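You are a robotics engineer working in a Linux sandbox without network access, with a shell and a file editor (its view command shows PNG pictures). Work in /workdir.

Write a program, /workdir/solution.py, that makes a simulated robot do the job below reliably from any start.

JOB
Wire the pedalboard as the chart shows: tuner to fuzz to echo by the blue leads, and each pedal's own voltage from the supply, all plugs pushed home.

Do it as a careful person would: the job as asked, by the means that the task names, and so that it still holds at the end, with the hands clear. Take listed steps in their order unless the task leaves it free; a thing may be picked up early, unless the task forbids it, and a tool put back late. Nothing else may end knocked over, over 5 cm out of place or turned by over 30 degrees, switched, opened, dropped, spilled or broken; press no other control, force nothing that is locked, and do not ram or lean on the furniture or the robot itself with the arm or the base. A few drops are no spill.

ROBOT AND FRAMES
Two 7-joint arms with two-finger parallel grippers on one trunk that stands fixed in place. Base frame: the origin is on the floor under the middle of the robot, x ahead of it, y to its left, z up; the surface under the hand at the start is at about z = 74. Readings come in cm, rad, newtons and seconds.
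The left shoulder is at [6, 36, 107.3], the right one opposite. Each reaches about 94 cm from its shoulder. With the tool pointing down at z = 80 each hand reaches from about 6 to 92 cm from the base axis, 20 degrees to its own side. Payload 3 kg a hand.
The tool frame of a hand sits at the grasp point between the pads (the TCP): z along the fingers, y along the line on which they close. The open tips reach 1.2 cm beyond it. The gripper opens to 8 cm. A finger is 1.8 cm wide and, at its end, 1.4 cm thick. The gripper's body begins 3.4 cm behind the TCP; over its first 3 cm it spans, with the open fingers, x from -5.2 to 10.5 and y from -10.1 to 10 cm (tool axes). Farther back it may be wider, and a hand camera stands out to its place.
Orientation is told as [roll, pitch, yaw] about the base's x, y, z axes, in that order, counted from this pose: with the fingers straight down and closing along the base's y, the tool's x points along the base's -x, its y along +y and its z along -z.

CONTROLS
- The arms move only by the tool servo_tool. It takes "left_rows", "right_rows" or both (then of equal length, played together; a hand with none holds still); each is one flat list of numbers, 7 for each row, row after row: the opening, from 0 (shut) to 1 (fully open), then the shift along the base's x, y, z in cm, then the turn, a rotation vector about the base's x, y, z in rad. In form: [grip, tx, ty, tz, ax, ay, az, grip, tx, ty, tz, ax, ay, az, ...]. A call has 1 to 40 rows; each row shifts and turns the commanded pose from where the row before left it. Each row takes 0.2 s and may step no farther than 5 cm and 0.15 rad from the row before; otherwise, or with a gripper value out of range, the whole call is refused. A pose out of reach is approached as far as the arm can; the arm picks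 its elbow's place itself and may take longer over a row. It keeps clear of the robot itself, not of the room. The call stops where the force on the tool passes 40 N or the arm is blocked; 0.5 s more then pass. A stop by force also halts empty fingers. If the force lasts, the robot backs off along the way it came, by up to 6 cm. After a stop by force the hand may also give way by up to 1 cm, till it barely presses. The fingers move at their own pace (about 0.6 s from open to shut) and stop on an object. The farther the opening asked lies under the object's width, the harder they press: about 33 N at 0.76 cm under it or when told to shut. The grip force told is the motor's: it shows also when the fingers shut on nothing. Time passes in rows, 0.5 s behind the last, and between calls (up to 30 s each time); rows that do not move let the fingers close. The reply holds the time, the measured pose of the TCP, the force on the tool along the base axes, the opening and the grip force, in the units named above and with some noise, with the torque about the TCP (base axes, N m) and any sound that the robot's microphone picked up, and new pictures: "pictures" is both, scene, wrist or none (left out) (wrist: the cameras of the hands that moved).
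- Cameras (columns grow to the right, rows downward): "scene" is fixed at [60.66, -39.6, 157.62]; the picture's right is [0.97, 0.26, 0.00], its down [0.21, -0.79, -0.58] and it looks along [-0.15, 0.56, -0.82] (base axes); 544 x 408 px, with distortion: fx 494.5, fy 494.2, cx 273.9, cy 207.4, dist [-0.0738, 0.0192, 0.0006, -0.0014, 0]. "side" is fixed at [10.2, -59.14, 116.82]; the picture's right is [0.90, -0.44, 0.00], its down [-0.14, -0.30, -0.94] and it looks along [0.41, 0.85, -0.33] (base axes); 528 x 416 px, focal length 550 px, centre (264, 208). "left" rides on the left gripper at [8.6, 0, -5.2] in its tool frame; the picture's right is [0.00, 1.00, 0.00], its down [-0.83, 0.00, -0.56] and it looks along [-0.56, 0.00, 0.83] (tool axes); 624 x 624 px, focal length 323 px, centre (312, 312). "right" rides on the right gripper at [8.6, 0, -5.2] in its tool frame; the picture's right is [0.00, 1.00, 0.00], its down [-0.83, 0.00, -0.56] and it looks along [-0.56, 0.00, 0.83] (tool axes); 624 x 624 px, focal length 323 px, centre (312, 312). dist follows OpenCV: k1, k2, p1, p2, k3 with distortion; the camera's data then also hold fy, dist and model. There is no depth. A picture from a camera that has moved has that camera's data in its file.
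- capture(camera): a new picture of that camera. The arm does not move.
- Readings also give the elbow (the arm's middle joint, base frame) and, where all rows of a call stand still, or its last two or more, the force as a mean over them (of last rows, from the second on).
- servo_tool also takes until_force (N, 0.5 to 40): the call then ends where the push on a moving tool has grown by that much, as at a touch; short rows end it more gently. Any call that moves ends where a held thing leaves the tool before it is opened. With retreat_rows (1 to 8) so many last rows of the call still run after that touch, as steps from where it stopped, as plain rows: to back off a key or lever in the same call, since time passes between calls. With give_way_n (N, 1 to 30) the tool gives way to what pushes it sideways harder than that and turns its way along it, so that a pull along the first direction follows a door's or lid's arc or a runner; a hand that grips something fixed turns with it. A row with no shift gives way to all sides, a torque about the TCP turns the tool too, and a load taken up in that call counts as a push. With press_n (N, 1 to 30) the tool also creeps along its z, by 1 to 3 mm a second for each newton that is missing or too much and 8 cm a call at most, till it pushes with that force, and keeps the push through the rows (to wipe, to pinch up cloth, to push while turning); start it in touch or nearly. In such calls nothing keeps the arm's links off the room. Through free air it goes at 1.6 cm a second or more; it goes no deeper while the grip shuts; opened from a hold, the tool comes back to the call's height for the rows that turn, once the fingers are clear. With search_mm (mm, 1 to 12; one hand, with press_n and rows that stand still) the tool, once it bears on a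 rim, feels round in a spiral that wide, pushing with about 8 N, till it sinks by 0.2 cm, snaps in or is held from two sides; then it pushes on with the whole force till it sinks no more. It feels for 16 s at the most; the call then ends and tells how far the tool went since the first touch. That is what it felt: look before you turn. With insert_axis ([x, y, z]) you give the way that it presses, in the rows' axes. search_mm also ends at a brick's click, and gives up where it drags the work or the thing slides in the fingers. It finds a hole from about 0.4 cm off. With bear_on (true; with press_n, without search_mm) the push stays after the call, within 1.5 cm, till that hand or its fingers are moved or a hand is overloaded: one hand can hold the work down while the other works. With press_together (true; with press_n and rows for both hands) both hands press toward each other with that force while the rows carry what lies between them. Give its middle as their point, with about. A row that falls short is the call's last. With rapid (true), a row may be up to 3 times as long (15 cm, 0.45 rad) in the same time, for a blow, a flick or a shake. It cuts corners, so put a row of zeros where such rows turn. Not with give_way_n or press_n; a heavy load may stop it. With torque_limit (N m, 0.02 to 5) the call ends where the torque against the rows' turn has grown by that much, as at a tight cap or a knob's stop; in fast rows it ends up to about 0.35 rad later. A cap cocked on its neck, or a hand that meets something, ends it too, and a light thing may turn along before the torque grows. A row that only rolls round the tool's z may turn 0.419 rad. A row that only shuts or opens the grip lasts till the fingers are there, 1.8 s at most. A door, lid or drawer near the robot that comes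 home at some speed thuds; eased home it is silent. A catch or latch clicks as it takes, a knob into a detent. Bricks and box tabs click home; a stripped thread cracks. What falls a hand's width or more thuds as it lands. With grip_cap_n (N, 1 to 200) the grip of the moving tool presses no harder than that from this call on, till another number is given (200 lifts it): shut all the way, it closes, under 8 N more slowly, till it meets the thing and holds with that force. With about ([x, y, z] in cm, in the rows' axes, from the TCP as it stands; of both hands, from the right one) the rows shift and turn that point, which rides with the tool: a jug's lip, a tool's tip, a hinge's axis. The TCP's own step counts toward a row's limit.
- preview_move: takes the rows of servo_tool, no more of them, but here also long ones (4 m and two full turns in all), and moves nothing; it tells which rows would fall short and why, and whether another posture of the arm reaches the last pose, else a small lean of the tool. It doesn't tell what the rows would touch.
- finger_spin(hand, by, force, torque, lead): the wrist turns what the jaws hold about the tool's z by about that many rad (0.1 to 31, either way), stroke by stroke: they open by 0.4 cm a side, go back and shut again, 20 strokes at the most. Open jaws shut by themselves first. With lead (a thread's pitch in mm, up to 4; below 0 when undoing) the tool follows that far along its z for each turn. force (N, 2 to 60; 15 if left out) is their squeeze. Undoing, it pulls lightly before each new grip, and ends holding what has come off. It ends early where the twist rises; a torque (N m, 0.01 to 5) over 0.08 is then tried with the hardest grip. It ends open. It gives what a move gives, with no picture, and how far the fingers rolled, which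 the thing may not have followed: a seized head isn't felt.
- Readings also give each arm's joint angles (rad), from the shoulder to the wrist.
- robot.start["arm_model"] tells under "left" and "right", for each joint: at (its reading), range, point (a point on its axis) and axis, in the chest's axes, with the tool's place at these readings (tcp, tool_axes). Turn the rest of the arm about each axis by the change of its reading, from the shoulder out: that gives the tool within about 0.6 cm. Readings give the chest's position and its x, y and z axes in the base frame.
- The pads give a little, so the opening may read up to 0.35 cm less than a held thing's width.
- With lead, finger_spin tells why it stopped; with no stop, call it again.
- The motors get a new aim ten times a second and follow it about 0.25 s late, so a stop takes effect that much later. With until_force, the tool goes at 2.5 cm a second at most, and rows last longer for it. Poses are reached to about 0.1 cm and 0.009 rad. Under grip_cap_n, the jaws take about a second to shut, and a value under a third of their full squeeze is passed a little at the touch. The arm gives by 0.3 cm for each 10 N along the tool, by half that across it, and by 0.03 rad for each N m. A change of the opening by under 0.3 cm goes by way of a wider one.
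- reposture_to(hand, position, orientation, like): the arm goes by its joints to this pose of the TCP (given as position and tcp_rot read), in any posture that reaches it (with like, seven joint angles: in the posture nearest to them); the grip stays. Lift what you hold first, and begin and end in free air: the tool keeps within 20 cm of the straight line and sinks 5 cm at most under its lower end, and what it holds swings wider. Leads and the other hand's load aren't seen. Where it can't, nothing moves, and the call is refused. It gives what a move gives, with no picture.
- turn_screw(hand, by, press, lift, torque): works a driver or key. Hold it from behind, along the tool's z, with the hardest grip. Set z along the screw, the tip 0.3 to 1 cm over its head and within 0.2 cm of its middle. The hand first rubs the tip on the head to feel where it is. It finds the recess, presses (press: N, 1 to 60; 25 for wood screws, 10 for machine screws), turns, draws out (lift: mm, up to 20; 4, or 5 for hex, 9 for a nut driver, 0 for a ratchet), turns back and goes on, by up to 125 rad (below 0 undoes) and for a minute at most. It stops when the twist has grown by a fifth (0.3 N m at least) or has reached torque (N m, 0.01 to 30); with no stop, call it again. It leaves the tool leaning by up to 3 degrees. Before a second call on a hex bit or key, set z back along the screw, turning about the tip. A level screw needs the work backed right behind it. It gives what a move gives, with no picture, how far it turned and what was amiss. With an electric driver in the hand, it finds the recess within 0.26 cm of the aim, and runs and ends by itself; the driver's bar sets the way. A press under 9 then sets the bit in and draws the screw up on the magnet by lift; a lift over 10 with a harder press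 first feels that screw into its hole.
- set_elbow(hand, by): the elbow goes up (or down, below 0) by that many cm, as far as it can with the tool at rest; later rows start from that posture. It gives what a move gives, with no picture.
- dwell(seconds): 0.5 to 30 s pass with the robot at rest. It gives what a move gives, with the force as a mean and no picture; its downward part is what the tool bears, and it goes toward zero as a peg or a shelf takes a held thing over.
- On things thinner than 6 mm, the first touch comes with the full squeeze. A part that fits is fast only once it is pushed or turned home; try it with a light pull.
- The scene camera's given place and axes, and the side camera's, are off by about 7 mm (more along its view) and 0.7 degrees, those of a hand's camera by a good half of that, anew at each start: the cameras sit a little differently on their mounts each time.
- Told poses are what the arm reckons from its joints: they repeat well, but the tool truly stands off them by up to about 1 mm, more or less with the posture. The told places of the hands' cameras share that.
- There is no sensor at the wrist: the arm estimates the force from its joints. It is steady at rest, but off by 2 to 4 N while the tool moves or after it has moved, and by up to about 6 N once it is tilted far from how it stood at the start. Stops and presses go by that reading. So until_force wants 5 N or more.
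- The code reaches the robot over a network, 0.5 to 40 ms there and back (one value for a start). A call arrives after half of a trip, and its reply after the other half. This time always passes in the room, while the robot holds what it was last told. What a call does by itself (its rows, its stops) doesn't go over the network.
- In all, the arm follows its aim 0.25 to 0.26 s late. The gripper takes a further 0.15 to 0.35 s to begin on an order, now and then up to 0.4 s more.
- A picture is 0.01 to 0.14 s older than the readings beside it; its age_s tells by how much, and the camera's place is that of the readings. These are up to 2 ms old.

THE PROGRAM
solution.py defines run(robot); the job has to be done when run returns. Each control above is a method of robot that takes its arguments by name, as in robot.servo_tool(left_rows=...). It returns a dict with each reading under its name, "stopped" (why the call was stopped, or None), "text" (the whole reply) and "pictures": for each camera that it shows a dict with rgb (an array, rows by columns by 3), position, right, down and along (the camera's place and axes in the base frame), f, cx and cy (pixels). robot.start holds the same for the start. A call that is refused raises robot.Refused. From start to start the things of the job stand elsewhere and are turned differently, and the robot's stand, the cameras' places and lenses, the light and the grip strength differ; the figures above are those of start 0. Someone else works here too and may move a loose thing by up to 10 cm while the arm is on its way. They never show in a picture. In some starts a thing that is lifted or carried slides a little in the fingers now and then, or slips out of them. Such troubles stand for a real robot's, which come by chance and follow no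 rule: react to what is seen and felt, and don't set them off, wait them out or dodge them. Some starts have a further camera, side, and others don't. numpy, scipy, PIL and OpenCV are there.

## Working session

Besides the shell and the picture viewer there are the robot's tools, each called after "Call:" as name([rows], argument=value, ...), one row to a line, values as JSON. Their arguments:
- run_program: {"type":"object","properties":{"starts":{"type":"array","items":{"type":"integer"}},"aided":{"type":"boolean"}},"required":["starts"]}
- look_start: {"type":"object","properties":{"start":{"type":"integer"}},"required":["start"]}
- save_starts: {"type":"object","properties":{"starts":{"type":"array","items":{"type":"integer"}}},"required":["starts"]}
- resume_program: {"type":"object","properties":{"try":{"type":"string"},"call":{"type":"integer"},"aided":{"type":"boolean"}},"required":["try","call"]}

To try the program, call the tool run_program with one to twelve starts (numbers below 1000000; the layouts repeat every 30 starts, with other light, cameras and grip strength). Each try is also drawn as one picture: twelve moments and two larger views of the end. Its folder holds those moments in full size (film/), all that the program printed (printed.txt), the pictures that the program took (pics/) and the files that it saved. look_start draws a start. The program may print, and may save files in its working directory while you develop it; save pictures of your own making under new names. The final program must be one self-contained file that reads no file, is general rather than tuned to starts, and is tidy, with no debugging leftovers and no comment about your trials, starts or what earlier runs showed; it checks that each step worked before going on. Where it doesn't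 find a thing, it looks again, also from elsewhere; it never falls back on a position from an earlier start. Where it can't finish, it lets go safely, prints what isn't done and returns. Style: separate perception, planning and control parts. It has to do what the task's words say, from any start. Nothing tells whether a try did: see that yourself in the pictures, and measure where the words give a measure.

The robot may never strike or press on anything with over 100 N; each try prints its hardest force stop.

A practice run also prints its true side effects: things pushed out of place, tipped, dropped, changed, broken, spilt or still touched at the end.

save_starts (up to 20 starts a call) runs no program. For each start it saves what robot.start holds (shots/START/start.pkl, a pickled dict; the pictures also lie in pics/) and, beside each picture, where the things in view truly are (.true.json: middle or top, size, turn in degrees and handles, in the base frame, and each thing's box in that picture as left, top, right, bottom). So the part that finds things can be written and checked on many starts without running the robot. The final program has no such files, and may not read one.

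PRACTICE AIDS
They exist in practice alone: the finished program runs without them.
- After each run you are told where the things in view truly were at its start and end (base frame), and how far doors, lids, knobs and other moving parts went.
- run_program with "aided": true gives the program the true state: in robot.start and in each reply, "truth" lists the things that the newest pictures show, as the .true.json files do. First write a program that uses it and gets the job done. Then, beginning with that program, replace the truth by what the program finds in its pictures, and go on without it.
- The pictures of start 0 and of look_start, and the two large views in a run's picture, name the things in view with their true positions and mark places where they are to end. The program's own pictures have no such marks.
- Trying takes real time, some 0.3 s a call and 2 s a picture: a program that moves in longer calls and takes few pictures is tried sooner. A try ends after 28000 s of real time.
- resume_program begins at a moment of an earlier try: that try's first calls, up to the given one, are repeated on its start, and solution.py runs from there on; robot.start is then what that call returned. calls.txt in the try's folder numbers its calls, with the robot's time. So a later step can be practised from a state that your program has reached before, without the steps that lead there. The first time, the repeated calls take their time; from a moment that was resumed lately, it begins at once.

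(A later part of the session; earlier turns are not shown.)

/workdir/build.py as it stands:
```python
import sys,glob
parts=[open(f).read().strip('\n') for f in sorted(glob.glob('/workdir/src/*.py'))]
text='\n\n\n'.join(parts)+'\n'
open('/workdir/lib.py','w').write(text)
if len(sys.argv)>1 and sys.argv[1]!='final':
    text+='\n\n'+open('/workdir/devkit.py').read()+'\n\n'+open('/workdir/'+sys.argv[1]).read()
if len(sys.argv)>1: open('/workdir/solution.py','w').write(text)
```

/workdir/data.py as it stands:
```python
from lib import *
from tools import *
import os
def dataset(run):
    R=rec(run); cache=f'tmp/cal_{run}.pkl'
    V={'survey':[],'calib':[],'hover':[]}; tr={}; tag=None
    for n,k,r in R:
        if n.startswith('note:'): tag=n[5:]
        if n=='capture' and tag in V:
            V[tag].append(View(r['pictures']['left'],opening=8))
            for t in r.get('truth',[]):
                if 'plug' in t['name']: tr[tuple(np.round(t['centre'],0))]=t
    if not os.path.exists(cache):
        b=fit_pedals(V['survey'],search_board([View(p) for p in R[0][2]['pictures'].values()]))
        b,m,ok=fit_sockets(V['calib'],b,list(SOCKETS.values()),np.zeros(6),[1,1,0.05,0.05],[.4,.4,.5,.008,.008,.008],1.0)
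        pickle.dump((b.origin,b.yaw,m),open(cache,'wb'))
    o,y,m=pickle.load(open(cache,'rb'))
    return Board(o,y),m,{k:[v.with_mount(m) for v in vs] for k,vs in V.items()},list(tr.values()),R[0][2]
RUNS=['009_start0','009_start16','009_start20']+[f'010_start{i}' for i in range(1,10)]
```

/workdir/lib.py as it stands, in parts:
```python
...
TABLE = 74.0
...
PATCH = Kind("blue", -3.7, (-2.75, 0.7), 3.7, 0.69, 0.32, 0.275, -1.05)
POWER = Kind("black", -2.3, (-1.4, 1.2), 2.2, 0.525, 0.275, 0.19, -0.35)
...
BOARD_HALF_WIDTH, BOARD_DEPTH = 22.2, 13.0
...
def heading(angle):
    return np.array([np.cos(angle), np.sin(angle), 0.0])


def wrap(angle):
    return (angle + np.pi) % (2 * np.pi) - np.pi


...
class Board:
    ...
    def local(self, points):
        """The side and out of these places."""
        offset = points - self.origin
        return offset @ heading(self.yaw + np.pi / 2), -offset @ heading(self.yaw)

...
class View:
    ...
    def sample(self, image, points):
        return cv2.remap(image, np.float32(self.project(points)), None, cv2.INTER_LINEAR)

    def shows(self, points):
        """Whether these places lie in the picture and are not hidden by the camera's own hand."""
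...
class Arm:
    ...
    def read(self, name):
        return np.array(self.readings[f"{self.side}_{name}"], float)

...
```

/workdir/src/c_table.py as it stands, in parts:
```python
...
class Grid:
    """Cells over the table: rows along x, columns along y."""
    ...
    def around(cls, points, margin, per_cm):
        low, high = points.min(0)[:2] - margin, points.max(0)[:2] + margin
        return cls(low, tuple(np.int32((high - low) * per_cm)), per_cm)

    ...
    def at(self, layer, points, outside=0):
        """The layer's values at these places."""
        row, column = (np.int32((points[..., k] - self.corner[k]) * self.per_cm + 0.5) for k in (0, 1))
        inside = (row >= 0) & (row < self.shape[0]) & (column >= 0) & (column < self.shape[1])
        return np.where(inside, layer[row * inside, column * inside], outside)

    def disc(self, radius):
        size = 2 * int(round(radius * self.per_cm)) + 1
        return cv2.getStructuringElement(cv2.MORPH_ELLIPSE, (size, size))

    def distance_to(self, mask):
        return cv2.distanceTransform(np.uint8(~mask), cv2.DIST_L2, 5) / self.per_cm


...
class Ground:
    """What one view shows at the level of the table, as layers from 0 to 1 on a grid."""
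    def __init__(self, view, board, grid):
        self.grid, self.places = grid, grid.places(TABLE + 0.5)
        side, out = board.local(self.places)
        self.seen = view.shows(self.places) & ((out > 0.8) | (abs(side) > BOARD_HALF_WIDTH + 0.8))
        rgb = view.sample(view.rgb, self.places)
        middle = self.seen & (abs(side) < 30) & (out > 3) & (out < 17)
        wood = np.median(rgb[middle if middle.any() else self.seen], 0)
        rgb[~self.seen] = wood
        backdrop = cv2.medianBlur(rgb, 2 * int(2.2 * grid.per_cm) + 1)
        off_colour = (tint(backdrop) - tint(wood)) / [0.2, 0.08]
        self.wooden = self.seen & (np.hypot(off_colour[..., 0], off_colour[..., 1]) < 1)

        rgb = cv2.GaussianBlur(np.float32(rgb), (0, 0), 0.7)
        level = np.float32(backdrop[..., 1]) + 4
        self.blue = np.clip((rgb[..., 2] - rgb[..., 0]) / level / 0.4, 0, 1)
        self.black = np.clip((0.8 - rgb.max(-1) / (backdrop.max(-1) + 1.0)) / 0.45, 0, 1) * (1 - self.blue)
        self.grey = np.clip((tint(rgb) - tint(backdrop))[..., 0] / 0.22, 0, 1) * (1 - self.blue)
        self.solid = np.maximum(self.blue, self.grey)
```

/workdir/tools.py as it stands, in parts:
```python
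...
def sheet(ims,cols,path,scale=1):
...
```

```bash
cd /workdir; python - <<'EOF'
p='src/c_table.py'; s=open(p).read()
s=s.replace("""        self.solid = np.maximum(self.blue, self.grey)
""","""        self.solid = np.maximum.reduce([self.blue, self.grey, np.clip(2 * self.black - 0.8, 0, 1)])

    def cord(self, kind):
        return self.blue if kind is PATCH else self.black


class Room:
    \"\"\"The table's front and left edge, and the other things that stand on it.\"\"\"

    def __init__(self, views, board):
        self.grid = Grid.around(board.point([-48, 48, -48, 48], [-14, -14, 40, 40], 0), 0, 4)
        grounds = [Ground(view, board, self.grid) for view in views]
        seen, wooden = (np.any([getattr(ground, name) for ground in grounds], 0) for name in ("seen", "wooden"))
        places = self.grid.places(TABLE)
        x, y = places[:, 0, 0], places[0, :, 1]
        side, out = board.local(places)
        share = np.where(seen, wooden - 0.5, 0.0)
        self.front = x[np.cumsum((share * (abs(side) < 20) * (out > 2)).sum(1)).argmin()]
        self.left = y[np.cumsum((share * (side > 0) * (out > 2))[x > self.front].sum(0)).argmax()]
        other = ~wooden & self.on_table(places, 1.0) & (abs(side) > BOARD_HALF_WIDTH + 3.0)
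        other &= seen | (side < 0)
        self.tall = cv2.morphologyEx(np.uint8(other), cv2.MORPH_OPEN, self.grid.disc(2.0)) > 0
        self.to_tall = self.grid.distance_to(self.tall)

    def to_edge(self, points):
        return np.minimum(points[..., 0] - self.front, self.left - points[..., 1])

    def on_table(self, points, margin=0.0):
        return self.to_edge(points) > margin


@dataclass(frozen=True, eq=False)
class Plug:
    \"\"\"A plug that lies on the table.\"\"\"
    kind: Kind
    middle: np.ndarray
    yaw: float
    quality: float = 1.0

    def point(self, along, across=0.0):
        along, across = (part[..., None] for part in np.broadcast_arrays(along, across))
        return self.middle + along * heading(self.yaw) + across * heading(self.yaw + np.pi / 2)

    def covers(self, points, margin):
        offset = points - self.middle
        along, across = offset @ heading(self.yaw), offset @ heading(self.yaw + np.pi / 2)
        radius = np.where(along > self.kind.body[1] + margin, self.kind.shaft_radius, self.kind.radius)
        return (along > self.kind.boot - margin) & (along < self.kind.tip + margin) & (abs(across) < radius + margin)

    def same_as(self, other, within=1.5):
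        return (self.kind is other.kind and np.linalg.norm(self.middle - other.middle) < within
                and abs(wrap(self.yaw - other.yaw)) < 0.5)


def strip(start, end, offsets):
    return np.array(list(product(np.arange(start, end + 0.01, 0.2), offsets)))


# How a plug looks from above: layer, weight, and places (along, across) to average the layer over.
LOOKS = {
    PATCH: [("blue", 0.2, strip(-4.9, -3.7, [0])), ("blue", 0.3, strip(-3.3, -2.9, [-0.3, 0, 0.3])),
            ("grey", 0.3, strip(-2.4, 0.4, [-0.55, 0, 0.55])), ("grey", 0.2, strip(1.0, 3.4, [-0.15, 0.15])),
            ("blue", -0.3, strip(-2.4, -1.6, [-0.3, 0.3])), ("solid", -0.3, strip(-2.4, 0.4, [-1.05, 1.05])),
            ("solid", -0.3, strip(1.3, 3.5, [-0.7, 0.7]))],
    POWER: [("black", 0.2, strip(-3.7, -1.5, [0])), ("black", 0.45, strip(-1.2, 1.0, [-0.38, 0, 0.38])),
            ("grey", 0.25, strip(-1.2, 1.0, [-0.4, 0.4])), ("grey", 0.1, strip(1.4, 1.8, [0])),
            ("black", -0.3, strip(-1.2, 1.0, [-0.9, 0.9])), ("black", -0.3, strip(-3.5, -2.3, [-0.55, 0.55])),
            ("black", -0.35, strip(1.7, 3.1, [-0.3, 0, 0.3]))],
}


def plug_quality(ground, kind, middles, yaws):
    \"\"\"How well plugs at these middles (n, 2) and yaws (n) match the picture.\"\"\"
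    ahead = np.stack([np.cos(yaws), np.sin(yaws)], -1)[:, None]
    left = ahead[..., ::-1] * [-1, 1]
    return sum(weight * ground.grid.at(getattr(ground, layer), middles[:, None] + places[:, :1] * ahead
                                       + places[:, 1:] * left).mean(-1)
               for layer, weight, places in LOOKS[kind])


def find_plugs(ground, kind, least=0.55):
    \"\"\"The loose plugs of one kind, the clearest first.\"\"\"
    anchor = -3.1 if kind is PATCH else 0.0
    thick = cv2.blur(ground.cord(kind), (7, 7)) > 0.75
    seeds = ground.places[::2, ::2, :2][thick[::2, ::2]]
    yaws = np.tile(np.radians(np.arange(0, 360, 10)), len(seeds))
    middles = np.repeat(seeds, 36, 0) - anchor * np.c_[np.cos(yaws), np.sin(yaws)]
    quality = plug_quality(ground, kind, middles, yaws)
    nudges = np.array(list(product(np.arange(-0.3, 0.31, 0.1), np.arange(-0.3, 0.31, 0.1), np.arange(-0.1, 0.11, 0.025))))
    plugs = []
    while len(quality) and quality.max() > least - 0.15:
        best = quality.argmax()
        near = np.r_[middles[best], yaws[best]] + nudges
        refined = plug_quality(ground, kind, near[:, :2], near[:, 2])
        x, y, yaw = near[refined > refined.max() - 0.02].mean(0)
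        plug = Plug(kind, np.array([x, y, TABLE + kind.radius]), wrap(yaw), refined.max())
        claimed = np.linalg.norm(middles - middles[best], axis=1) < 0.5
        for along in (-1.0, 0.0, 1.0):
            claimed |= plug.covers(np.c_[middles + along * np.c_[np.cos(yaws), np.sin(yaws)], yaws * 0], 0.2) & (
                abs(np.sin(yaws - plug.yaw)) < 0.7)
        quality[claimed] = -1
        if plug.quality > least:
            plugs.append(plug)
    return plugs
""")
open(p,'w').write(s)
EOF
python build.py; cat > t6.py <<'EOF'
from data import *
import time
ims=[]
def up(a): return np.ascontiguousarray(a[::-1,::-1])
for run in RUNS[:12]:
    b,m,V,T,s=dataset(run)
    room=Room(V['survey'],b)
    g=Grid.around(b.point([-36,36],[[0],[30]],0).reshape(-1,3),1,10)
    print(run,'front %.1f left %.1f'%(room.front,room.left))
    for tag,v in [('S',v) for v in V['survey']]+[('H',v) for v in V['hover']]:
        t=time.time(); G=Ground(v,b,g); o=''
        for kind,nm in((PATCH,'patch'),(POWER,'power')):
            P=find_plugs(G,kind,0.4); TT=[x for x in T if nm in x['name']]
            for p in P:
                d=[np.linalg.norm(p.middle[:2]-x['centre'][:2]) for x in TT]; x=TT[np.argmin(d)]
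                e=(p.middle-x['centre']); ey=np.degrees(wrap(2*(p.yaw-np.radians(x['yaw']+90)))/2)
                if min(d)>1: o+=' FP%s(%.2f @%.0f,%.0f)'%(nm[:2],p.quality,*b.local(p.middle))
                elif p.quality<0.7 or min(d)>0.35 or abs(ey)>6: o+=' %s(%.2f e%.2f,%.2f,%d)'%(nm[:2],p.quality,e@heading(p.yaw),e@heading(p.yaw+1.57),ey)
            for x in TT:
                c=np.array(x['centre'])
                if v.shows(c+np.array([[0,4,0],[0,-4,0]])).all() and not any(np.linalg.norm(p.middle-c)<1 for p in P): o+=' MISS%s'%nm
        if o: print('  ',tag,o)
    im=np.uint8(np.dstack([room.tall,room.on_table(room.grid.places(0)),room.tall*0])*120)+V['survey'][2].sample(V['survey'][2].rgb,room.grid.places(74))//2
    ims.append(up(im))
print(time.time()-t)
sheet(ims,4,'tmp/a.png',1)
EOF
python t6.py
```

```text
009_start0 front 34.5 left 42.5
   S  pa(0.67 e0.87,0.37,2) FPpa(0.54 @-24,-2) pa(0.50 e0.46,0.15,-2) FPpa(0.48 @-21,-8) FPpa(0.48 @-29,-5) FPpa(0.48 @-21,-7) FPpa(0.47 @-24,-12) FPpa(0.47 @-26,-2) FPpa(0.48 @-29,-4) FPpa(0.47 @-30,-6) FPpa(0.47 @-22,-4) FPpa(0.46 @-21,-9) FPpa(0.45 @-22,-11) FPpa(0.45 @-27,-2) FPpa(0.46 @-29,-3) FPpa(0.45 @-21,-11) FPpa(0.50 @-23,-4) FPpa(0.45 @-30,-8) FPpa(0.44 @-26,-11) FPpa(0.44 @-27,-11) FPpa(0.45 @-21,-6) FPpa(0.41 @-30,-10) FPpa(0.41 @-28,-10) FPpa(0.41 @-24,7) FPpa(0.43 @-24,5) FPpa(0.41 @-26,-11) FPpa(0.45 @5,14) FPpa(0.41 @-16,6) pa(0.40 e-0.14,0.99,16) pa(0.40 e-0.09,0.96,14) po(0.82 e0.51,0.17,-2) po(0.80 e0.44,0.15,-1) FPpo(0.50 @-26,-9) FPpo(0.45 @-6,29) FPpo(0.44 @1,27) FPpo(0.44 @-1,30) FPpo(0.45 @-13,17) po(0.42 e-0.54,-0.81,-43) FPpo(0.51 @-11,19) po(0.45 e-0.32,-0.91,-44) FPpo(0.40 @-12,14) FPpo(0.43 @-5,8) FPpo(0.44 @-9,15)
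   S  pa(0.89 e0.49,0.25,0) pa(0.92 e0.57,0.28,0) FPpa(0.51 @-23,-2) FPpa(0.51 @-23,-11) FPpa(0.50 @-22,-10) FPpa(0.47 @-27,-3) FPpa(0.46 @-21,-7) FPpa(0.46 @-21,-8) FPpa(0.47 @-21,-5) FPpa(0.45 @-26,-2) FPpa(0.46 @-28,-9) FPpa(0.45 @-26,-11) FPpa(0.45 @-21,-4) FPpa(0.45 @-24,-12) FPpa(0.44 @-27,-10) FPpa(0.43 @-21,-10) FPpa(0.46 @-22,-2) FPpa(0.41 @-25,-2) FPpa(0.42 @-27,-4) FPpa(0.42 @-21,-3) FPpa(0.44 @-21,-6) FPpa(0.44 @-16,5) FPpa(0.42 @-21,-6) FPpa(0.50 @13,16) pa(0.43 e0.14,0.84,13) pa(0.43 e0.13,0.85,14) po(0.85 e0.40,0.15,0) po(0.87 e0.50,0.08,-2) FPpo(0.57 @26,22) FPpo(0.54 @-24,-9) FPpo(0.49 @-33,-9) FPpo(0.45 @-24,-9) FPpo(0.42 @-32,8) FPpo(0.44 @-7,26) FPpo(0.40 @-30,-9) FPpo(0.40 @-9,29) po(0.41 e0.26,-0.19,36) FPpo(0.41 @-15,11)
   S  FPpa(0.43 @-16,5) FPpa(0.45 @4,19) FPpa(0.41 @6,15) FPpa(0.50 @12,20) pa(0.42 e0.27,0.81,13) FPpa(0.40 @-23,3) po(0.84 e0.34,0.12,1) FPpo(0.54 @-30,-8) FPpo(0.49 @-32,7) FPpo(0.48 @-30,-9) FPpo(0.41 @-16,29) FPpo(0.44 @-15,26)
   H  FPpa(0.40 @4,14) FPpa(0.41 @2,18) FPpa(0.40 @-3,10)
   H  pa(0.52 e0.23,0.80,13) FPpo(0.64 @13,21) FPpo(0.51 @27,19) FPpo(0.51 @37,18) FPpo(0.45 @38,18) FPpo(0.60 @3,10) FPpo(0.43 @27,20) FPpo(0.44 @10,20) FPpo(0.41 @27,19)
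   H  pa(0.94 e0.44,0.23,0) pa(0.89 e0.46,0.11,0) FPpa(0.44 @-3,9) FPpa(0.40 @-15,6) FPpa(0.41 @-23,3) pa(0.46 e0.48,-0.55,-11) FPpo(0.61 @-12,19) FPpo(0.55 @-16,25) FPpo(0.56 @-2,4) FPpo(0.57 @-9,15) FPpo(0.45 @-18,22) FPpo(0.49 @-17,25) FPpo(0.51 @-14,23) FPpo(0.42 @-7,8) FPpo(0.42 @-15,22) FPpo(0.42 @-32,7) po(0.41 e-0.39,0.57,38) po(0.41 e0.52,-0.18,36)
   H  FPpo(0.48 @-32,8) FPpo(0.59 @-26,8)
009_start16 front 54.0 left 42.3
   S  pa(0.91 e0.72,0.20,0) pa(0.94 e0.64,0.13,-1) pa(0.81 e-0.28,-0.23,0) FPpa(0.50 @-3,18) FPpa(0.40 @-9,17) FPpa(0.53 @-18,3) FPpa(0.41 @-18,5) FPpa(0.42 @-12,9) FPpa(0.46 @1,20) po(0.69 e-0.11,0.06,1) FPpo(0.54 @-1,14) po(0.50 e0.37,-0.02,2) FPpo(0.47 @-25,-2) po(0.44 e0.59,-0.34,47) FPpo(0.41 @33,20) FPpo(0.42 @10,15)
   S  pa(0.92 e0.38,0.19,0) pa(0.93 e0.42,0.25,0) FPpa(0.49 @-3,18) FPpa(0.42 @-9,17) FPpa(0.41 @-1,13) FPpa(0.41 @-9,15) FPpa(0.43 @-3,12) pa(0.41 e0.16,0.88,17) FPpa(0.40 @-11,9) po(0.68 e-0.57,0.05,0) FPpo(0.51 @-25,-2) po(0.47 e-0.06,0.02,1) po(0.47 e0.35,-0.02,47) FPpo(0.46 @10,15) FPpo(0.40 @-26,9) FPpo(0.48 @-1,14) po(0.40 e0.64,0.28,-42)
   S  pa(0.92 e0.23,-0.32,2) pa(0.89 e0.29,-0.26,1) pa(0.86 e0.04,0.35,0) FPpa(0.52 @-2,18) FPpa(0.43 @-9,15) FPpa(0.45 @-8,17) FPpa(0.43 @-3,11) FPpa(0.44 @-8,5) FPpa(0.42 @-4,11) FPpa(0.52 @-18,7) FPpa(0.43 @-1,13) FPpa(0.43 @-17,3) pa(0.41 e0.31,0.72,17) FPpa(0.47 @4,19) pa(0.41 e0.45,0.80,18) po(0.77 e-0.56,0.07,-2) FPpo(0.57 @-26,10) FPpo(0.58 @-25,-3) po(0.48 e0.23,0.21,52) FPpo(0.50 @10,14) FPpo(0.46 @-4,15) FPpo(0.44 @10,14) MISSpower
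   H  FPpo(0.56 @34,15) po(0.42 e0.59,0.43,-42) po(0.40 e0.56,0.34,-42)
   H  FPpa(0.40 @-3,15) FPpa(0.45 @11,14) FPpa(0.43 @3,17) po(0.87 e0.35,0.02,-1) FPpo(0.57 @8,10) FPpo(0.53 @18,7) po(0.51 e0.56,0.63,-42) po(0.47 e-0.43,-0.66,-42) FPpo(0.58 @-0,13) po(0.48 e-0.54,-0.35,-41) FPpo(0.48 @23,7) po(0.42 e0.21,-0.05,39) FPpo(0.46 @14,6) FPpo(0.54 @17,11) FPpo(0.40 @27,6) FPpo(0.48 @4,11) FPpo(0.42 @28,6)
   H  pa(0.98 e0.66,0.34,0) pa(0.95 e0.63,0.43,0) FPpa(0.51 @-3,18) FPpa(0.43 @-5,11) FPpa(0.41 @-8,5) FPpa(0.58 @-18,3) FPpa(0.42 @9,15) FPpa(0.41 @-9,14) FPpa(0.47 @-1,13) FPpa(0.40 @-9,17) FPpa(0.42 @1,20) FPpa(0.42 @-18,7) pa(0.44 e0.53,-0.44,-11) FPpa(0.44 @9,16) pa(0.46 e0.43,-0.45,-11) po(0.75 e-0.57,0.10,2) FPpo(0.65 @-7,31) FPpo(0.59 @5,11) po(0.55 e-0.02,0.08,2) FPpo(0.56 @-1,14) FPpo(0.54 @-8,31) FPpo(0.56 @-5,28) FPpo(0.53 @-4,28) FPpo(0.49 @5,16) po(0.47 e0.37,-0.02,47) FPpo(0.40 @-26,10) po(0.43 e0.38,0.23,-42)
009_start20 front 39.4 left 47.6
   S  pa(0.91 e0.37,0.18,0) pa(0.95 e0.48,0.13,0) FPpa(0.55 @-2,7) FPpa(0.43 @14,14) FPpa(0.45 @-7,10) FPpa(0.42 @-13,5) FPpo(0.59 @-3,30) FPpo(0.53 @-4,30) FPpo(0.47 @3,29) FPpo(0.49 @9,29) FPpo(0.43 @2,29) FPpo(0.41 @9,30)
   S  FPpa(0.56 @-2,7) FPpa(0.44 @14,14) FPpa(0.45 @20,12) FPpa(0.42 @15,19) FPpa(0.44 @22,18) pa(0.41 e0.38,0.85,16) FPpo(0.51 @-32,11) FPpo(0.49 @-12,30) FPpo(0.48 @-5,29) FPpo(0.45 @1,30)
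   S  pa(0.54 e0.43,-0.08,0) FPpa(0.55 @-2,7) FPpa(0.47 @21,14) FPpa(0.44 @21,12) FPpa(0.47 @14,14) FPpa(0.41 @-7,10) FPpo(0.48 @-14,29) FPpo(0.51 @-31,12) FPpo(0.49 @-20,30)
   H  pa(0.40 e0.09,0.97,16) FPpo(0.54 @12,5)
   H  pa(0.59 e-0.03,-0.06,0) FPpo(0.59 @23,16) FPpo(0.53 @15,8) po(0.40 e0.55,0.31,-39)
   H  po(0.81 e0.33,0.12,-2) FPpo(0.59 @-20,19) FPpo(0.68 @-16,19) FPpo(0.54 @-32,4) FPpo(0.49 @-32,2) FPpo(0.59 @-12,13) FPpo(0.42 @-26,17) FPpo(0.41 @-32,1) FPpo(0.51 @-19,15)
   H  FPpo(0.59 @-32,4) FPpo(0.61 @-22,27) FPpo(0.50 @-31,12) FPpo(0.56 @-22,26)
010_start1 front 44.7 left 42.6
   S  pa(0.92 e0.34,0.46,0) pa(0.88 e0.35,0.38,0) FPpa(0.56 @-14,3) FPpa(0.46 @-4,7) FPpa(0.51 @-14,7) po(0.82 e-0.16,-0.32,0) FPpo(0.66 @-21,7) FPpo(0.61 @-13,18) FPpo(0.52 @-10,14) FPpo(0.54 @7,30) FPpo(0.57 @-18,14) FPpo(0.47 @-6,3) FPpo(0.40 @6,30) FPpo(0.40 @-22,7) FPpo(0.46 @-17,9)
   S  pa(0.90 e0.10,0.37,0) FPpa(0.55 @-14,3) FPpa(0.51 @-14,7) FPpa(0.46 @-4,7) pa(0.43 e0.28,0.93,17) FPpa(0.44 @-1,2) po(0.88 e0.38,0.19,-1) po(0.86 e0.38,0.23,0) FPpo(0.55 @-34,6) FPpo(0.48 @27,20) FPpo(0.48 @-2,30) FPpo(0.50 @-14,18) FPpo(0.44 @26,21) FPpo(0.41 @27,20) FPpo(0.48 @-20,13)
   S  pa(0.90 e-0.21,0.32,0) pa(0.86 e-0.26,0.25,0) pa(0.60 e0.24,-0.35,-4) pa(0.56 e0.43,0.60,10) FPpa(0.41 @0,-1) FPpa(0.43 @13,26) FPpa(0.50 @-14,3) FPpa(0.45 @-1,2) FPpa(0.41 @9,23) pa(0.40 e0.54,0.82,17) FPpa(0.45 @-4,7) FPpa(0.43 @-13,7) po(0.92 e0.37,0.14,-1) FPpo(0.48 @-10,30) FPpo(0.46 @-33,14)
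   H  po(0.51 e0.63,-0.52,24) po(0.49 e0.01,-0.10,-20)
   H  pa(0.47 e0.27,0.68,8) FPpa(0.41 @-4,2) FPpo(0.50 @6,9) FPpo(0.50 @13,18) FPpo(0.55 @18,18) FPpo(0.49 @1,4)
   H  FPpa(0.56 @-14,3) FPpa(0.44 @-13,7) po(0.90 e0.31,0.17,-1) FPpo(0.62 @-14,17) FPpo(0.55 @-20,13) FPpo(0.56 @-34,7) FPpo(0.56 @-11,13) FPpo(0.47 @-34,3) FPpo(0.51 @-17,16) FPpo(0.48 @-18,9) FPpo(0.46 @-6,4) po(0.41 e-0.25,-0.57,-46) po(0.41 e-0.30,-0.64,-46) FPpo(0.48 @-2,4) FPpo(0.42 @-23,12) FPpo(0.49 @-15,12)
   H  FPpo(0.57 @-21,13) FPpo(0.60 @-19,9) FPpo(0.41 @-33,15)
010_start2 front 34.5 left 42.6
   S  pa(0.72 e0.48,0.01,0) pa(0.70 e0.47,0.08,0) FPpa(0.49 @-23,-2) FPpa(0.51 @-10,19) FPpa(0.45 @-14,16) FPpa(0.43 @-30,-7) FPpa(0.43 @-29,-9) FPpa(0.42 @-25,-9) FPpa(0.42 @-26,-9) FPpa(0.42 @-30,-4) FPpa(0.41 @-27,-10) FPpa(0.42 @-22,-6) FPpa(0.42 @-30,-5) FPpa(0.42 @-24,-9) FPpa(0.40 @-22,-7) FPpa(0.41 @-28,-10) FPpa(0.42 @-24,-2) FPpa(0.47 @-8,11) FPpa(0.43 @16,19) pa(0.53 e0.55,-0.65,-13) FPpa(0.40 @-23,-9) FPpa(0.48 @13,24) FPpa(0.45 @24,23) FPpa(0.48 @-15,6) po(0.70 e0.24,0.20,0) FPpo(0.49 @-4,30) FPpo(0.45 @3,28) FPpo(0.46 @-3,13) FPpo(0.43 @-12,6) FPpo(0.40 @4,28) FPpo(0.41 @-15,9) po(0.42 e-0.46,-0.33,-40)
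   S  pa(0.85 e0.29,0.20,1) FPpa(0.48 @-23,-2) FPpa(0.46 @-13,16) FPpa(0.50 @-10,19) FPpa(0.43 @-22,-9) FPpa(0.45 @-28,-6) FPpa(0.43 @-23,-9) FPpa(0.43 @-21,-8) FPpa(0.42 @-25,-9) FPpa(0.43 @-21,-7) FPpa(0.46 @-22,-2) FPpa(0.42 @-26,-9) FPpa(0.41 @-21,-4) FPpa(0.41 @-20,-5) FPpa(0.46 @-8,11) FPpa(0.43 @17,19) pa(0.51 e0.40,-0.65,-13) pa(0.45 e0.49,-0.81,-13) FPpa(0.45 @24,23) FPpa(0.41 @23,19) FPpa(0.41 @17,23) pa(0.44 e0.25,-0.82,-14) po(0.67 e0.18,0.19,0) FPpo(0.45 @-5,28) FPpo(0.44 @-27,-5) FPpo(0.44 @-3,13) FPpo(0.41 @-10,15) FPpo(0.43 @-6,19)
   S  FPpa(0.48 @-13,16) FPpa(0.49 @-10,19) FPpa(0.47 @-8,11) FPpa(0.46 @13,24) FPpo(0.54 @-28,10) FPpo(0.56 @-27,-5) FPpo(0.45 @-14,27) FPpo(0.43 @-13,27) FPpo(0.44 @-7,30)
   H  FPpo(0.52 @24,18) FPpo(0.45 @25,22) po(0.42 e0.80,0.27,-41) po(0.41 e-0.27,-0.27,-40)
   H  FPpo(0.59 @15,8) po(0.43 e0.42,-0.48,40) po(0.43 e-0.04,0.52,39) FPpo(0.51 @30,2) po(0.41 e0.57,-0.22,39) po(0.41 e-0.39,0.37,39)
   H  pa(0.98 e0.42,0.14,0) pa(0.93 e0.37,0.11,0) FPpa(0.55 @-10,19) FPpa(0.50 @-13,16) FPpa(0.45 @-1,12) FPpa(0.41 @-8,11) pa(0.47 e0.43,-0.74,-13) FPpa(0.51 @-14,5) FPpo(0.59 @-13,32) FPpo(0.55 @-8,26) FPpo(0.50 @-10,27) FPpo(0.55 @-0,12) FPpo(0.56 @-32,19) FPpo(0.48 @-28,-2) FPpo(0.44 @-28,-4) FPpo(0.47 @-28,-3) FPpo(0.45 @-8,26) FPpo(0.43 @-1,17) FPpo(0.44 @-6,14) FPpo(0.42 @-6,18) FPpo(0.42 @-14,32)
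   H  FPpa(0.40 @-28,-6) pa(0.54 e0.11,-0.90,-13) FPpa(0.41 @-7,12) pa(0.51 e0.15,-0.90,-13) FPpo(0.61 @-18,7)
010_start3 front 44.6 left 47.6
   S  FPpa(0.52 @-20,14) pa(0.49 e0.66,0.25,0) FPpa(0.50 @-22,7) pa(0.44 e0.67,0.59,11) FPpa(0.45 @-24,10) FPpa(0.41 @-21,15) FPpa(0.45 @-22,13) FPpa(0.43 @-20,16) FPpa(0.44 @-17,14) FPpo(0.65 @-20,10) FPpo(0.49 @-10,9) FPpo(0.40 @-6,12) FPpo(0.42 @-10,10)
   S  pa(0.86 e0.43,0.30,0) pa(0.74 e0.70,0.20,0) FPpa(0.49 @-20,15) FPpa(0.45 @-22,7) FPpa(0.45 @-17,18) FPpa(0.41 @-12,19) FPpa(0.41 @-17,9) FPpa(0.41 @-21,7) FPpa(0.42 @-19,14) pa(0.47 e0.47,-0.59,-15) pa(0.50 e0.85,-0.45,-9) FPpa(0.40 @-4,15) FPpa(0.42 @-20,15) pa(0.51 e0.24,0.70,13) FPpa(0.43 @-21,15) FPpa(0.41 @12,15) FPpo(0.58 @-2,32) FPpo(0.53 @-31,14) FPpo(0.49 @-32,11) FPpo(0.49 @-32,12) FPpo(0.43 @-11,9) FPpo(0.42 @-6,12) FPpo(0.45 @-20,10)
   S  pa(0.94 e0.49,-0.10,0) pa(0.84 e0.08,0.34,-1) pa(0.91 e0.47,-0.10,0) pa(0.82 e0.31,0.25,0) FPpa(0.52 @-20,15) FPpa(0.46 @-19,15) FPpa(0.44 @-17,9) FPpa(0.45 @6,22) FPpa(0.47 @-17,18) FPpa(0.44 @-19,9) FPpa(0.44 @-20,14) FPpa(0.43 @-22,7) FPpa(0.43 @-16,9) pa(0.54 e0.54,0.67,13) FPpa(0.41 @-21,7) FPpa(0.41 @-20,15) pa(0.44 e0.09,-0.65,-15) FPpa(0.46 @5,17) pa(0.50 e0.54,0.67,13) pa(0.46 e0.27,-0.72,-16) po(0.95 e0.29,-0.23,-1) FPpo(0.51 @-31,16) FPpo(0.50 @-10,31) FPpo(0.47 @-6,11)
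   H  FPpa(0.47 @12,15) pa(0.46 e0.08,0.72,12)
   H  pa(0.77 e0.32,0.42,1) pa(0.59 e0.25,0.91,12) FPpa(0.41 @7,19) FPpa(0.40 @3,18) FPpa(0.49 @13,22) FPpo(0.62 @34,17) FPpo(0.49 @28,9) FPpo(0.61 @15,20) FPpo(0.46 @34,17) FPpo(0.42 @28,10) FPpo(0.50 @2,12)
   H  pa(0.84 e0.43,0.46,0) pa(0.79 e0.04,0.49,-1) FPpa(0.60 @-19,15) FPpa(0.55 @-16,18) FPpa(0.50 @-20,15) FPpa(0.47 @-18,9) FPpa(0.48 @-19,15) FPpa(0.44 @-20,14) FPpa(0.48 @-5,15) FPpa(0.44 @-20,7) FPpa(0.48 @-22,7) FPpa(0.44 @-16,9) FPpa(0.45 @-18,8) FPpa(0.41 @-9,21) FPpa(0.43 @-17,9) FPpa(0.40 @-23,13) FPpa(0.40 @-12,10) FPpa(0.40 @-14,9) FPpa(0.45 @-19,16) FPpa(0.40 @-18,14) FPpo(0.58 @-10,10) FPpo(0.52 @-10,10) FPpo(0.51 @-11,9) FPpo(0.48 @-19,28) FPpo(0.50 @-10,14) FPpo(0.41 @-31,15)
   H  pa(0.64 e-0.12,0.18,1) FPpa(0.50 @-15,13) FPpa(0.48 @-18,14) FPpa(0.47 @-19,15) FPpa(0.50 @-16,14) FPpa(0.43 @-22,8) FPpa(0.46 @-15,12) pa(0.53 e0.02,-0.74,-12) po(0.77 e0.09,0.16,-8) FPpo(0.46 @-31,16) FPpo(0.52 @-19,11)
010_start4 front 44.5 left 42.6
   S  FPpa(0.43 @12,13) po(0.80 e-0.54,0.12,0) FPpo(0.61 @9,30) FPpo(0.61 @-2,14) FPpo(0.59 @-4,9) FPpo(0.56 @-6,9) FPpo(0.47 @0,12) FPpo(0.50 @5,30) FPpo(0.58 @-1,30) FPpo(0.43 @-7,11) FPpo(0.43 @-4,9) FPpo(0.41 @-4,14) FPpo(0.40 @9,30) FPpo(0.40 @-1,13)
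   S  pa(0.95 e0.39,-0.10,0) FPpa(0.49 @-21,2) FPpa(0.48 @12,13) FPpa(0.44 @-20,6) FPpa(0.49 @-28,2) FPpa(0.42 @14,17) FPpa(0.42 @-27,6) FPpo(0.61 @-3,14) FPpo(0.57 @-4,9) FPpo(0.55 @0,30) FPpo(0.53 @-6,9) FPpo(0.53 @-33,7) FPpo(0.45 @-5,15) FPpo(0.43 @-0,12) FPpo(0.43 @28,16) FPpo(0.41 @-4,15) FPpo(0.41 @-5,9)
   S  pa(0.71 e0.53,-0.02,0) FPpa(0.46 @-21,2) FPpa(0.47 @13,13) pa(0.48 e0.07,0.06,2) FPpa(0.41 @20,12) FPpa(0.49 @-28,2) FPpa(0.40 @19,10) FPpa(0.41 @-27,6) po(0.86 e0.32,-0.17,0) FPpo(0.66 @-2,14) FPpo(0.57 @-4,9) FPpo(0.48 @-33,12) FPpo(0.54 @-6,9) FPpo(0.50 @-7,30) FPpo(0.44 @-0,12) FPpo(0.46 @-5,15) FPpo(0.41 @-12,30) FPpo(0.42 @-5,9)
   H  po(0.76 e0.14,0.01,-6) po(0.44 e0.47,-0.30,37) po(0.42 e-0.15,0.37,35)
   H  pa(0.72 e0.22,0.41,2) pa(0.56 e0.39,0.81,11) FPpa(0.43 @13,13) FPpa(0.46 @21,17) FPpo(0.64 @36,14) FPpo(0.50 @36,14) FPpo(0.43 @27,13)
   H  pa(0.89 e0.03,0.35,0) pa(0.84 e0.02,0.50,1) FPpa(0.59 @-28,2) FPpa(0.45 @-20,1) FPpa(0.56 @-27,6) FPpa(0.43 @-19,5) FPpo(0.70 @-6,10) FPpo(0.53 @-15,26) FPpo(0.56 @-18,29) FPpo(0.40 @-7,12) FPpo(0.41 @-15,26) FPpo(0.40 @-34,1) FPpo(0.45 @-12,12)
   H  FPpa(0.48 @-28,2) FPpo(0.50 @-33,12)
010_start5 front 49.5 left 47.5
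   S  pa(0.92 e-0.14,-0.33,0) pa(0.88 e0.53,0.27,0) pa(0.87 e0.52,0.23,0) FPpa(0.41 @-7,8) FPpa(0.44 @12,14) FPpa(0.42 @10,18) FPpa(0.41 @-13,7) FPpa(0.41 @5,14) FPpa(0.44 @-13,2) po(0.86 e0.37,0.19,0) FPpo(0.50 @4,31) FPpo(0.46 @-28,-1)
   S  FPpa(0.43 @10,18) FPpa(0.50 @5,14) FPpa(0.43 @-13,2) FPpa(0.42 @-13,7) po(0.85 e0.31,0.16,1) FPpo(0.54 @-4,31) FPpo(0.45 @-28,-4)
   S  pa(0.69 e-0.04,-0.22,0) pa(0.57 e-0.15,-0.08,1) FPpa(0.40 @13,21) FPpa(0.43 @16,17) FPpa(0.43 @17,14) FPpa(0.48 @5,14) FPpa(0.43 @16,19) FPpa(0.45 @10,18) FPpa(0.44 @-13,2) FPpo(0.52 @-29,8) FPpo(0.52 @-13,31) po(0.41 e-0.37,-0.48,-44) FPpo(0.44 @-28,-4)
   H  po(0.41 e0.62,0.30,-40) FPpo(0.50 @19,9) FPpo(0.41 @31,13)
   H  FPpa(0.44 @12,15) FPpa(0.43 @6,14) po(0.44 e-0.44,0.12,41) po(0.40 e0.54,0.41,-51) FPpo(0.46 @8,4) FPpo(0.48 @18,6)
   H  pa(0.89 e0.32,0.29,1) pa(0.88 e0.36,0.20,0) FPpa(0.50 @-4,17) FPpa(0.56 @-13,2) FPpa(0.44 @-5,8) FPpa(0.54 @-13,7) FPpa(0.43 @4,2) FPpa(0.41 @6,14) FPpa(0.46 @-3,12) FPpa(0.41 @1,21) FPpo(0.50 @-7,26) FPpo(0.45 @-7,26) FPpo(0.51 @4,11) FPpo(0.43 @-30,8) FPpo(0.42 @-11,31) FPpo(0.41 @-13,31) po(0.41 e0.80,0.44,-38)
   H  FPpa(0.48 @-13,2) po(0.80 e0.46,0.17,-5) FPpo(0.66 @-15,21) FPpo(0.48 @-16,21) FPpo(0.45 @-29,-4) FPpo(0.46 @-15,21) FPpo(0.48 @-16,21) FPpo(0.43 @-16,21)
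010_start6 front 34.7 left 47.3
   S  pa(0.94 e-0.06,-0.40,0) pa(0.93 e0.74,0.50,0) pa(0.95 e0.74,0.40,0) pa(0.86 e-0.16,-0.32,0) FPpa(0.51 @-0,18) FPpa(0.42 @-9,7) FPpa(0.46 @6,26) FPpa(0.48 @10,23) pa(0.49 e0.75,-0.28,-14) FPpa(0.45 @20,15) FPpa(0.41 @-9,12) FPpa(0.43 @-15,6) pa(0.42 e-0.01,0.64,15) pa(0.44 e-0.11,0.75,16) po(0.94 e-0.18,-0.36,0) po(0.95 e-0.23,-0.43,-2) po(0.87 e0.38,0.26,-1) po(0.85 e0.51,0.29,-2) FPpo(0.49 @-4,29) FPpo(0.45 @3,28) FPpo(0.52 @12,1) FPpo(0.42 @-11,19) FPpo(0.42 @-10,15) po(0.41 e0.53,-0.16,-44) FPpo(0.42 @-8,21) FPpo(0.47 @-4,22)
   S  pa(0.89 e0.44,0.30,0) pa(0.88 e0.36,0.21,0) FPpa(0.54 @3,25) FPpa(0.49 @0,19) FPpa(0.45 @9,26) pa(0.49 e0.17,0.73,15) FPpa(0.41 @13,17) pa(0.46 e0.21,0.62,15) FPpa(0.41 @-9,8) FPpa(0.52 @-15,7) FPpa(0.42 @20,15) FPpa(0.42 @10,23) FPpa(0.47 @-15,11) po(0.91 e0.35,0.16,0) po(0.89 e0.34,0.18,-2) FPpo(0.53 @12,1) FPpo(0.45 @-5,28) po(0.43 e-0.26,-0.02,-44) po(0.41 e0.46,0.10,-44) FPpo(0.44 @-28,-1) po(0.41 e0.62,0.68,-44)
   S  pa(0.50 e-0.19,-0.24,0) FPpa(0.46 @0,19) FPpa(0.44 @11,22) FPpa(0.43 @2,24) FPpa(0.51 @-15,7) FPpa(0.46 @-15,11) FPpo(0.50 @-8,29) FPpo(0.46 @-14,28) FPpo(0.54 @-27,13) FPpo(0.51 @11,1) FPpo(0.47 @-13,28) FPpo(0.49 @-27,-1) FPpo(0.47 @22,4)
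   H  po(0.95 e0.08,-0.35,0) FPpo(0.51 @23,4) FPpo(0.53 @25,0) po(0.42 e-0.45,-0.26,-44)
   H  FPpa(0.40 @13,17) po(0.74 e-0.82,-0.40,-5) po(0.58 e0.12,0.26,36) FPpo(0.56 @15,2) FPpo(0.50 @23,4) po(0.43 e-0.34,-0.11,-45) po(0.42 e0.14,-0.33,-10) po(0.40 e-0.45,0.65,47) po(0.41 e-0.63,0.54,36) FPpo(0.50 @19,3) po(0.40 e0.47,0.84,-43) FPpo(0.42 @24,1)
   H  pa(0.92 e0.49,0.40,0) pa(0.89 e0.47,0.17,0) FPpa(0.41 @3,14) FPpa(0.46 @-15,11) FPpa(0.42 @-8,12) po(0.95 e0.48,0.07,0) po(0.87 e0.50,0.02,-3) FPpo(0.71 @-9,26) FPpo(0.58 @-28,13) FPpo(0.57 @-12,29) FPpo(0.50 @-28,12) FPpo(0.50 @-7,21) FPpo(0.56 @-4,17) FPpo(0.47 @-28,13) FPpo(0.50 @-9,25) po(0.43 e0.41,-0.35,35) FPpo(0.40 @-11,20) FPpo(0.42 @-12,29)
   H  pa(0.43 e0.40,-0.78,-14)
010_start7 front 44.4 left 42.6
   S  pa(0.58 e0.68,0.19,5) pa(0.56 e0.78,-0.61,-9) FPpa(0.44 @-17,10) FPpo(0.52 @8,30) FPpo(0.60 @-10,26) FPpo(0.54 @-7,21) FPpo(0.43 @1,10) FPpo(0.42 @30,20)
   S  pa(0.95 e0.41,0.00,0) pa(0.85 e0.42,-0.08,-1) FPpa(0.46 @-17,10) FPpa(0.46 @6,14) FPpa(0.43 @-23,8) FPpa(0.44 @-25,12) FPpa(0.41 @-18,14) FPpa(0.46 @4,18) FPpo(0.53 @-31,15) FPpo(0.48 @-1,30) FPpo(0.49 @-30,15) po(0.44 e0.69,0.42,-45) FPpo(0.45 @-30,15) FPpo(0.43 @-19,24) po(0.40 e0.77,0.22,-42) FPpo(0.52 @-17,24) FPpo(0.44 @-17,20)
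   S  FPpa(0.46 @6,14) FPpa(0.41 @12,20) FPpa(0.40 @14,17) FPpa(0.40 @5,19) FPpo(0.50 @-9,30) FPpo(0.51 @-30,15) po(0.40 e-0.38,-0.40,-46) FPpo(0.50 @1,10) po(0.41 e-0.49,-0.34,-42) FPpo(0.44 @-19,24) FPpo(0.46 @-17,20)
   H  FPpo(0.53 @14,11) FPpo(0.54 @10,6) po(0.40 e0.66,0.58,-42) po(0.40 e0.73,0.35,-41)
   H  FPpa(0.43 @3,17) FPpa(0.42 @-1,9) FPpa(0.44 @6,14) FPpo(0.49 @35,20) po(0.45 e-0.19,0.25,37) po(0.41 e0.57,0.37,-43) FPpo(0.52 @7,6) FPpo(0.40 @30,20) po(0.41 e-0.36,0.35,38)
   H  pa(0.47 e0.07,-0.98,-16) FPpa(0.41 @-16,14) FPpa(0.41 @-13,11) po(0.51 e0.29,0.47,-20) FPpo(0.49 @-30,15) po(0.41 e0.32,0.52,-67) FPpo(0.42 @-22,11)
   H  pa(0.99 e0.08,0.52,0) pa(0.98 e0.16,0.48,0) FPpa(0.47 @-12,11) pa(0.47 e0.08,-0.53,-12) FPpa(0.43 @-10,19) FPpa(0.49 @-22,6) pa(0.47 e0.14,-0.50,-12) FPpa(0.41 @-9,17) FPpa(0.44 @-23,10) FPpo(0.58 @-30,7) FPpo(0.51 @-15,20) FPpo(0.57 @-18,24) FPpo(0.43 @-30,15)
010_start8 front 39.4 left 47.6
   S  pa(0.92 e0.71,0.22,0) pa(0.93 e0.62,0.17,0) FPpa(0.48 @-21,-8) FPpa(0.52 @4,29) FPpa(0.47 @-24,-11) FPpa(0.48 @-25,-2) FPpa(0.47 @-22,-10) FPpa(0.47 @-21,-7) FPpa(0.46 @-25,-11) FPpa(0.46 @-21,-9) FPpa(0.45 @-21,-6) FPpa(0.46 @-23,-2) FPpa(0.43 @-29,-5) FPpa(0.43 @-30,-7) FPpa(0.43 @-30,-6) FPpa(0.44 @-26,-11) FPpa(0.41 @-29,-4) FPpa(0.40 @-30,-9) FPpa(0.41 @-5,23) FPpa(0.43 @-11,8) FPpa(0.41 @-26,-2) FPpa(0.54 @3,6) FPpa(0.40 @-13,4) FPpa(0.42 @-18,5) FPpa(0.41 @-17,7) FPpo(0.62 @-18,14) FPpo(0.56 @-8,29) FPpo(0.54 @1,5) FPpo(0.54 @-2,9) FPpo(0.47 @-8,29) FPpo(0.48 @5,29) FPpo(0.44 @-0,28) FPpo(0.40 @-2,28) FPpo(0.43 @-4,9) FPpo(0.41 @5,30) FPpo(0.43 @-7,30) FPpo(0.44 @-9,6)
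   S  FPpa(0.47 @-24,-2) FPpa(0.41 @-28,-5) FPpa(0.41 @-28,-9) FPpa(0.40 @-11,9) FPpa(0.40 @-28,-7) FPpa(0.41 @-7,4) pa(0.54 e0.15,0.87,13) FPpa(0.51 @3,6) FPpa(0.46 @9,23) FPpa(0.47 @-17,3) FPpa(0.41 @-17,7) FPpo(0.50 @-17,30) FPpo(0.47 @-35,3) FPpo(0.49 @-3,8) FPpo(0.42 @-9,28) FPpo(0.46 @-35,-3) FPpo(0.41 @-35,-2)
   S  pa(0.91 e0.34,0.15,0) pa(0.69 e0.31,-0.04,-1) pa(0.59 e0.58,0.79,12) FPpa(0.46 @13,25) FPpa(0.42 @-7,4) FPpa(0.51 @3,6) FPpa(0.42 @7,24) FPpa(0.48 @-17,3) FPpa(0.43 @8,19) FPpa(0.40 @-17,7) FPpo(0.44 @-34,-7) FPpo(0.52 @1,5) FPpo(0.45 @-4,9) FPpo(0.43 @-18,28) FPpo(0.41 @-17,28)
   H  FPpa(0.45 @13,16) FPpa(0.43 @6,19) po(0.65 e-0.03,-0.03,-2) po(0.62 e0.20,0.05,-2) po(0.40 e0.29,-0.17,42)
   H  FPpa(0.62 @14,17) FPpa(0.46 @-5,2) FPpa(0.40 @-7,4) FPpa(0.41 @5,19) FPpa(0.59 @3,5) FPpo(0.58 @1,5) FPpo(0.58 @5,14) FPpo(0.57 @17,20) FPpo(0.50 @-5,2) FPpo(0.48 @35,16) FPpo(0.43 @23,17) FPpo(0.41 @35,16)
   H  FPpa(0.52 @-17,3) FPpa(0.41 @-3,5) FPpo(0.74 @-21,21) FPpo(0.58 @-37,7) FPpo(0.56 @-5,1) FPpo(0.50 @-19,21) FPpo(0.50 @-37,7) FPpo(0.60 @-14,14) FPpo(0.47 @-21,21) FPpo(0.52 @-20,21) po(0.43 e0.83,-0.42,36) FPpo(0.42 @-21,21) po(0.40 e-0.25,-0.45,-43) FPpo(0.41 @-17,18)
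   H  pa(0.90 e-0.23,0.55,0) pa(0.88 e-0.20,0.35,0) FPpa(0.45 @-8,5) FPpa(0.44 @-6,9) FPpa(0.42 @-16,2) FPpa(0.45 @-16,7) pa(0.40 e-0.18,-0.66,-12) FPpo(0.56 @-23,31) FPpo(0.50 @-18,24) FPpo(0.49 @-20,25) FPpo(0.56 @-14,18) FPpo(0.40 @-34,-6) FPpo(0.40 @-18,24)
010_start9 front 34.3 left 42.6
   S  FPpa(0.53 @8,26) FPpa(0.45 @13,28) FPpa(0.49 @11,7) FPpa(0.43 @-4,11) FPpa(0.46 @-9,11) FPpa(0.49 @7,26) FPpa(0.44 @-10,7) FPpa(0.45 @-3,6) pa(0.46 e0.23,0.91,15) pa(0.41 e0.35,-0.86,-14) FPpo(0.63 @5,14) FPpo(0.55 @1,15) FPpo(0.50 @8,28) FPpo(0.43 @9,28) FPpo(0.43 @15,30) FPpo(0.46 @-0,15) FPpo(0.41 @-24,-1)
   S  FPpa(0.49 @-4,11) FPpa(0.42 @11,6) FPpa(0.42 @18,20) FPpa(0.51 @25,17) FPpa(0.45 @23,13) FPpa(0.43 @16,16) FPpa(0.43 @-9,11) FPpa(0.42 @-3,7) FPpo(0.53 @4,14) FPpo(0.54 @1,15) FPpo(0.46 @-0,28) FPpo(0.49 @-22,16) FPpo(0.47 @24,-8) FPpo(0.55 @-26,-1) FPpo(0.46 @7,29) FPpo(0.43 @-29,-2) FPpo(0.49 @-33,9) FPpo(0.43 @-1,28) FPpo(0.41 @24,-8)
   S  pa(0.80 e-0.37,0.15,0) pa(0.83 e-0.42,0.05,-1) FPpa(0.53 @-4,11) FPpa(0.44 @16,21) FPpa(0.43 @11,6) FPpa(0.43 @8,17) FPpa(0.46 @8,27) FPpa(0.41 @20,14) FPpa(0.40 @-3,7) FPpo(0.73 @26,-8) FPpo(0.54 @4,14) FPpo(0.53 @-2,29) FPpo(0.56 @1,15) FPpo(0.46 @-9,28) FPpo(0.45 @-8,28) FPpo(0.48 @-35,-0) FPpo(0.45 @-22,17) FPpo(0.43 @-2,29) FPpo(0.52 @-2,29) FPpo(0.45 @-35,-0) FPpo(0.41 @24,-8) FPpo(0.46 @-1,14)
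   H  FPpa(0.41 @17,20) FPpa(0.41 @15,17) pa(0.44 e-0.02,-0.89,-14) FPpa(0.42 @25,17) po(0.56 e0.38,0.42,-21) po(0.44 e0.36,-0.39,39) po(0.42 e-0.44,0.47,38)
   H  pa(0.76 e0.25,0.53,2) FPpa(0.52 @11,7) FPpa(0.42 @15,22) FPpa(0.42 @8,11) FPpa(0.41 @1,4) FPpa(0.53 @23,14) FPpa(0.41 @12,19) FPpa(0.41 @15,23) FPpo(0.68 @37,10) FPpo(0.47 @9,8) po(0.41 e-0.36,-0.40,-41)
   H  pa(0.85 e-0.19,0.31,1) FPpa(0.43 @3,9) FPpa(0.46 @-10,7) FPpa(0.42 @3,10) FPpa(0.46 @-9,11) FPpa(0.40 @0,5) pa(0.41 e-0.01,-0.67,-12) po(0.73 e0.29,0.21,-4) FPpo(0.50 @-26,-1) FPpo(0.50 @-6,15)
   H  pa(0.86 e-0.21,0.40,1) FPpa(0.42 @-1,13) FPpa(0.44 @-4,10) FPpa(0.41 @4,5) FPpa(0.41 @6,9) FPpa(0.40 @-2,6) FPpa(0.41 @-10,6) FPpa(0.48 @-9,11) FPpo(0.54 @-37,7) FPpo(0.46 @-6,19) FPpo(0.49 @-26,-2) FPpo(0.52 @-1,15)
0.36910009384155273
```

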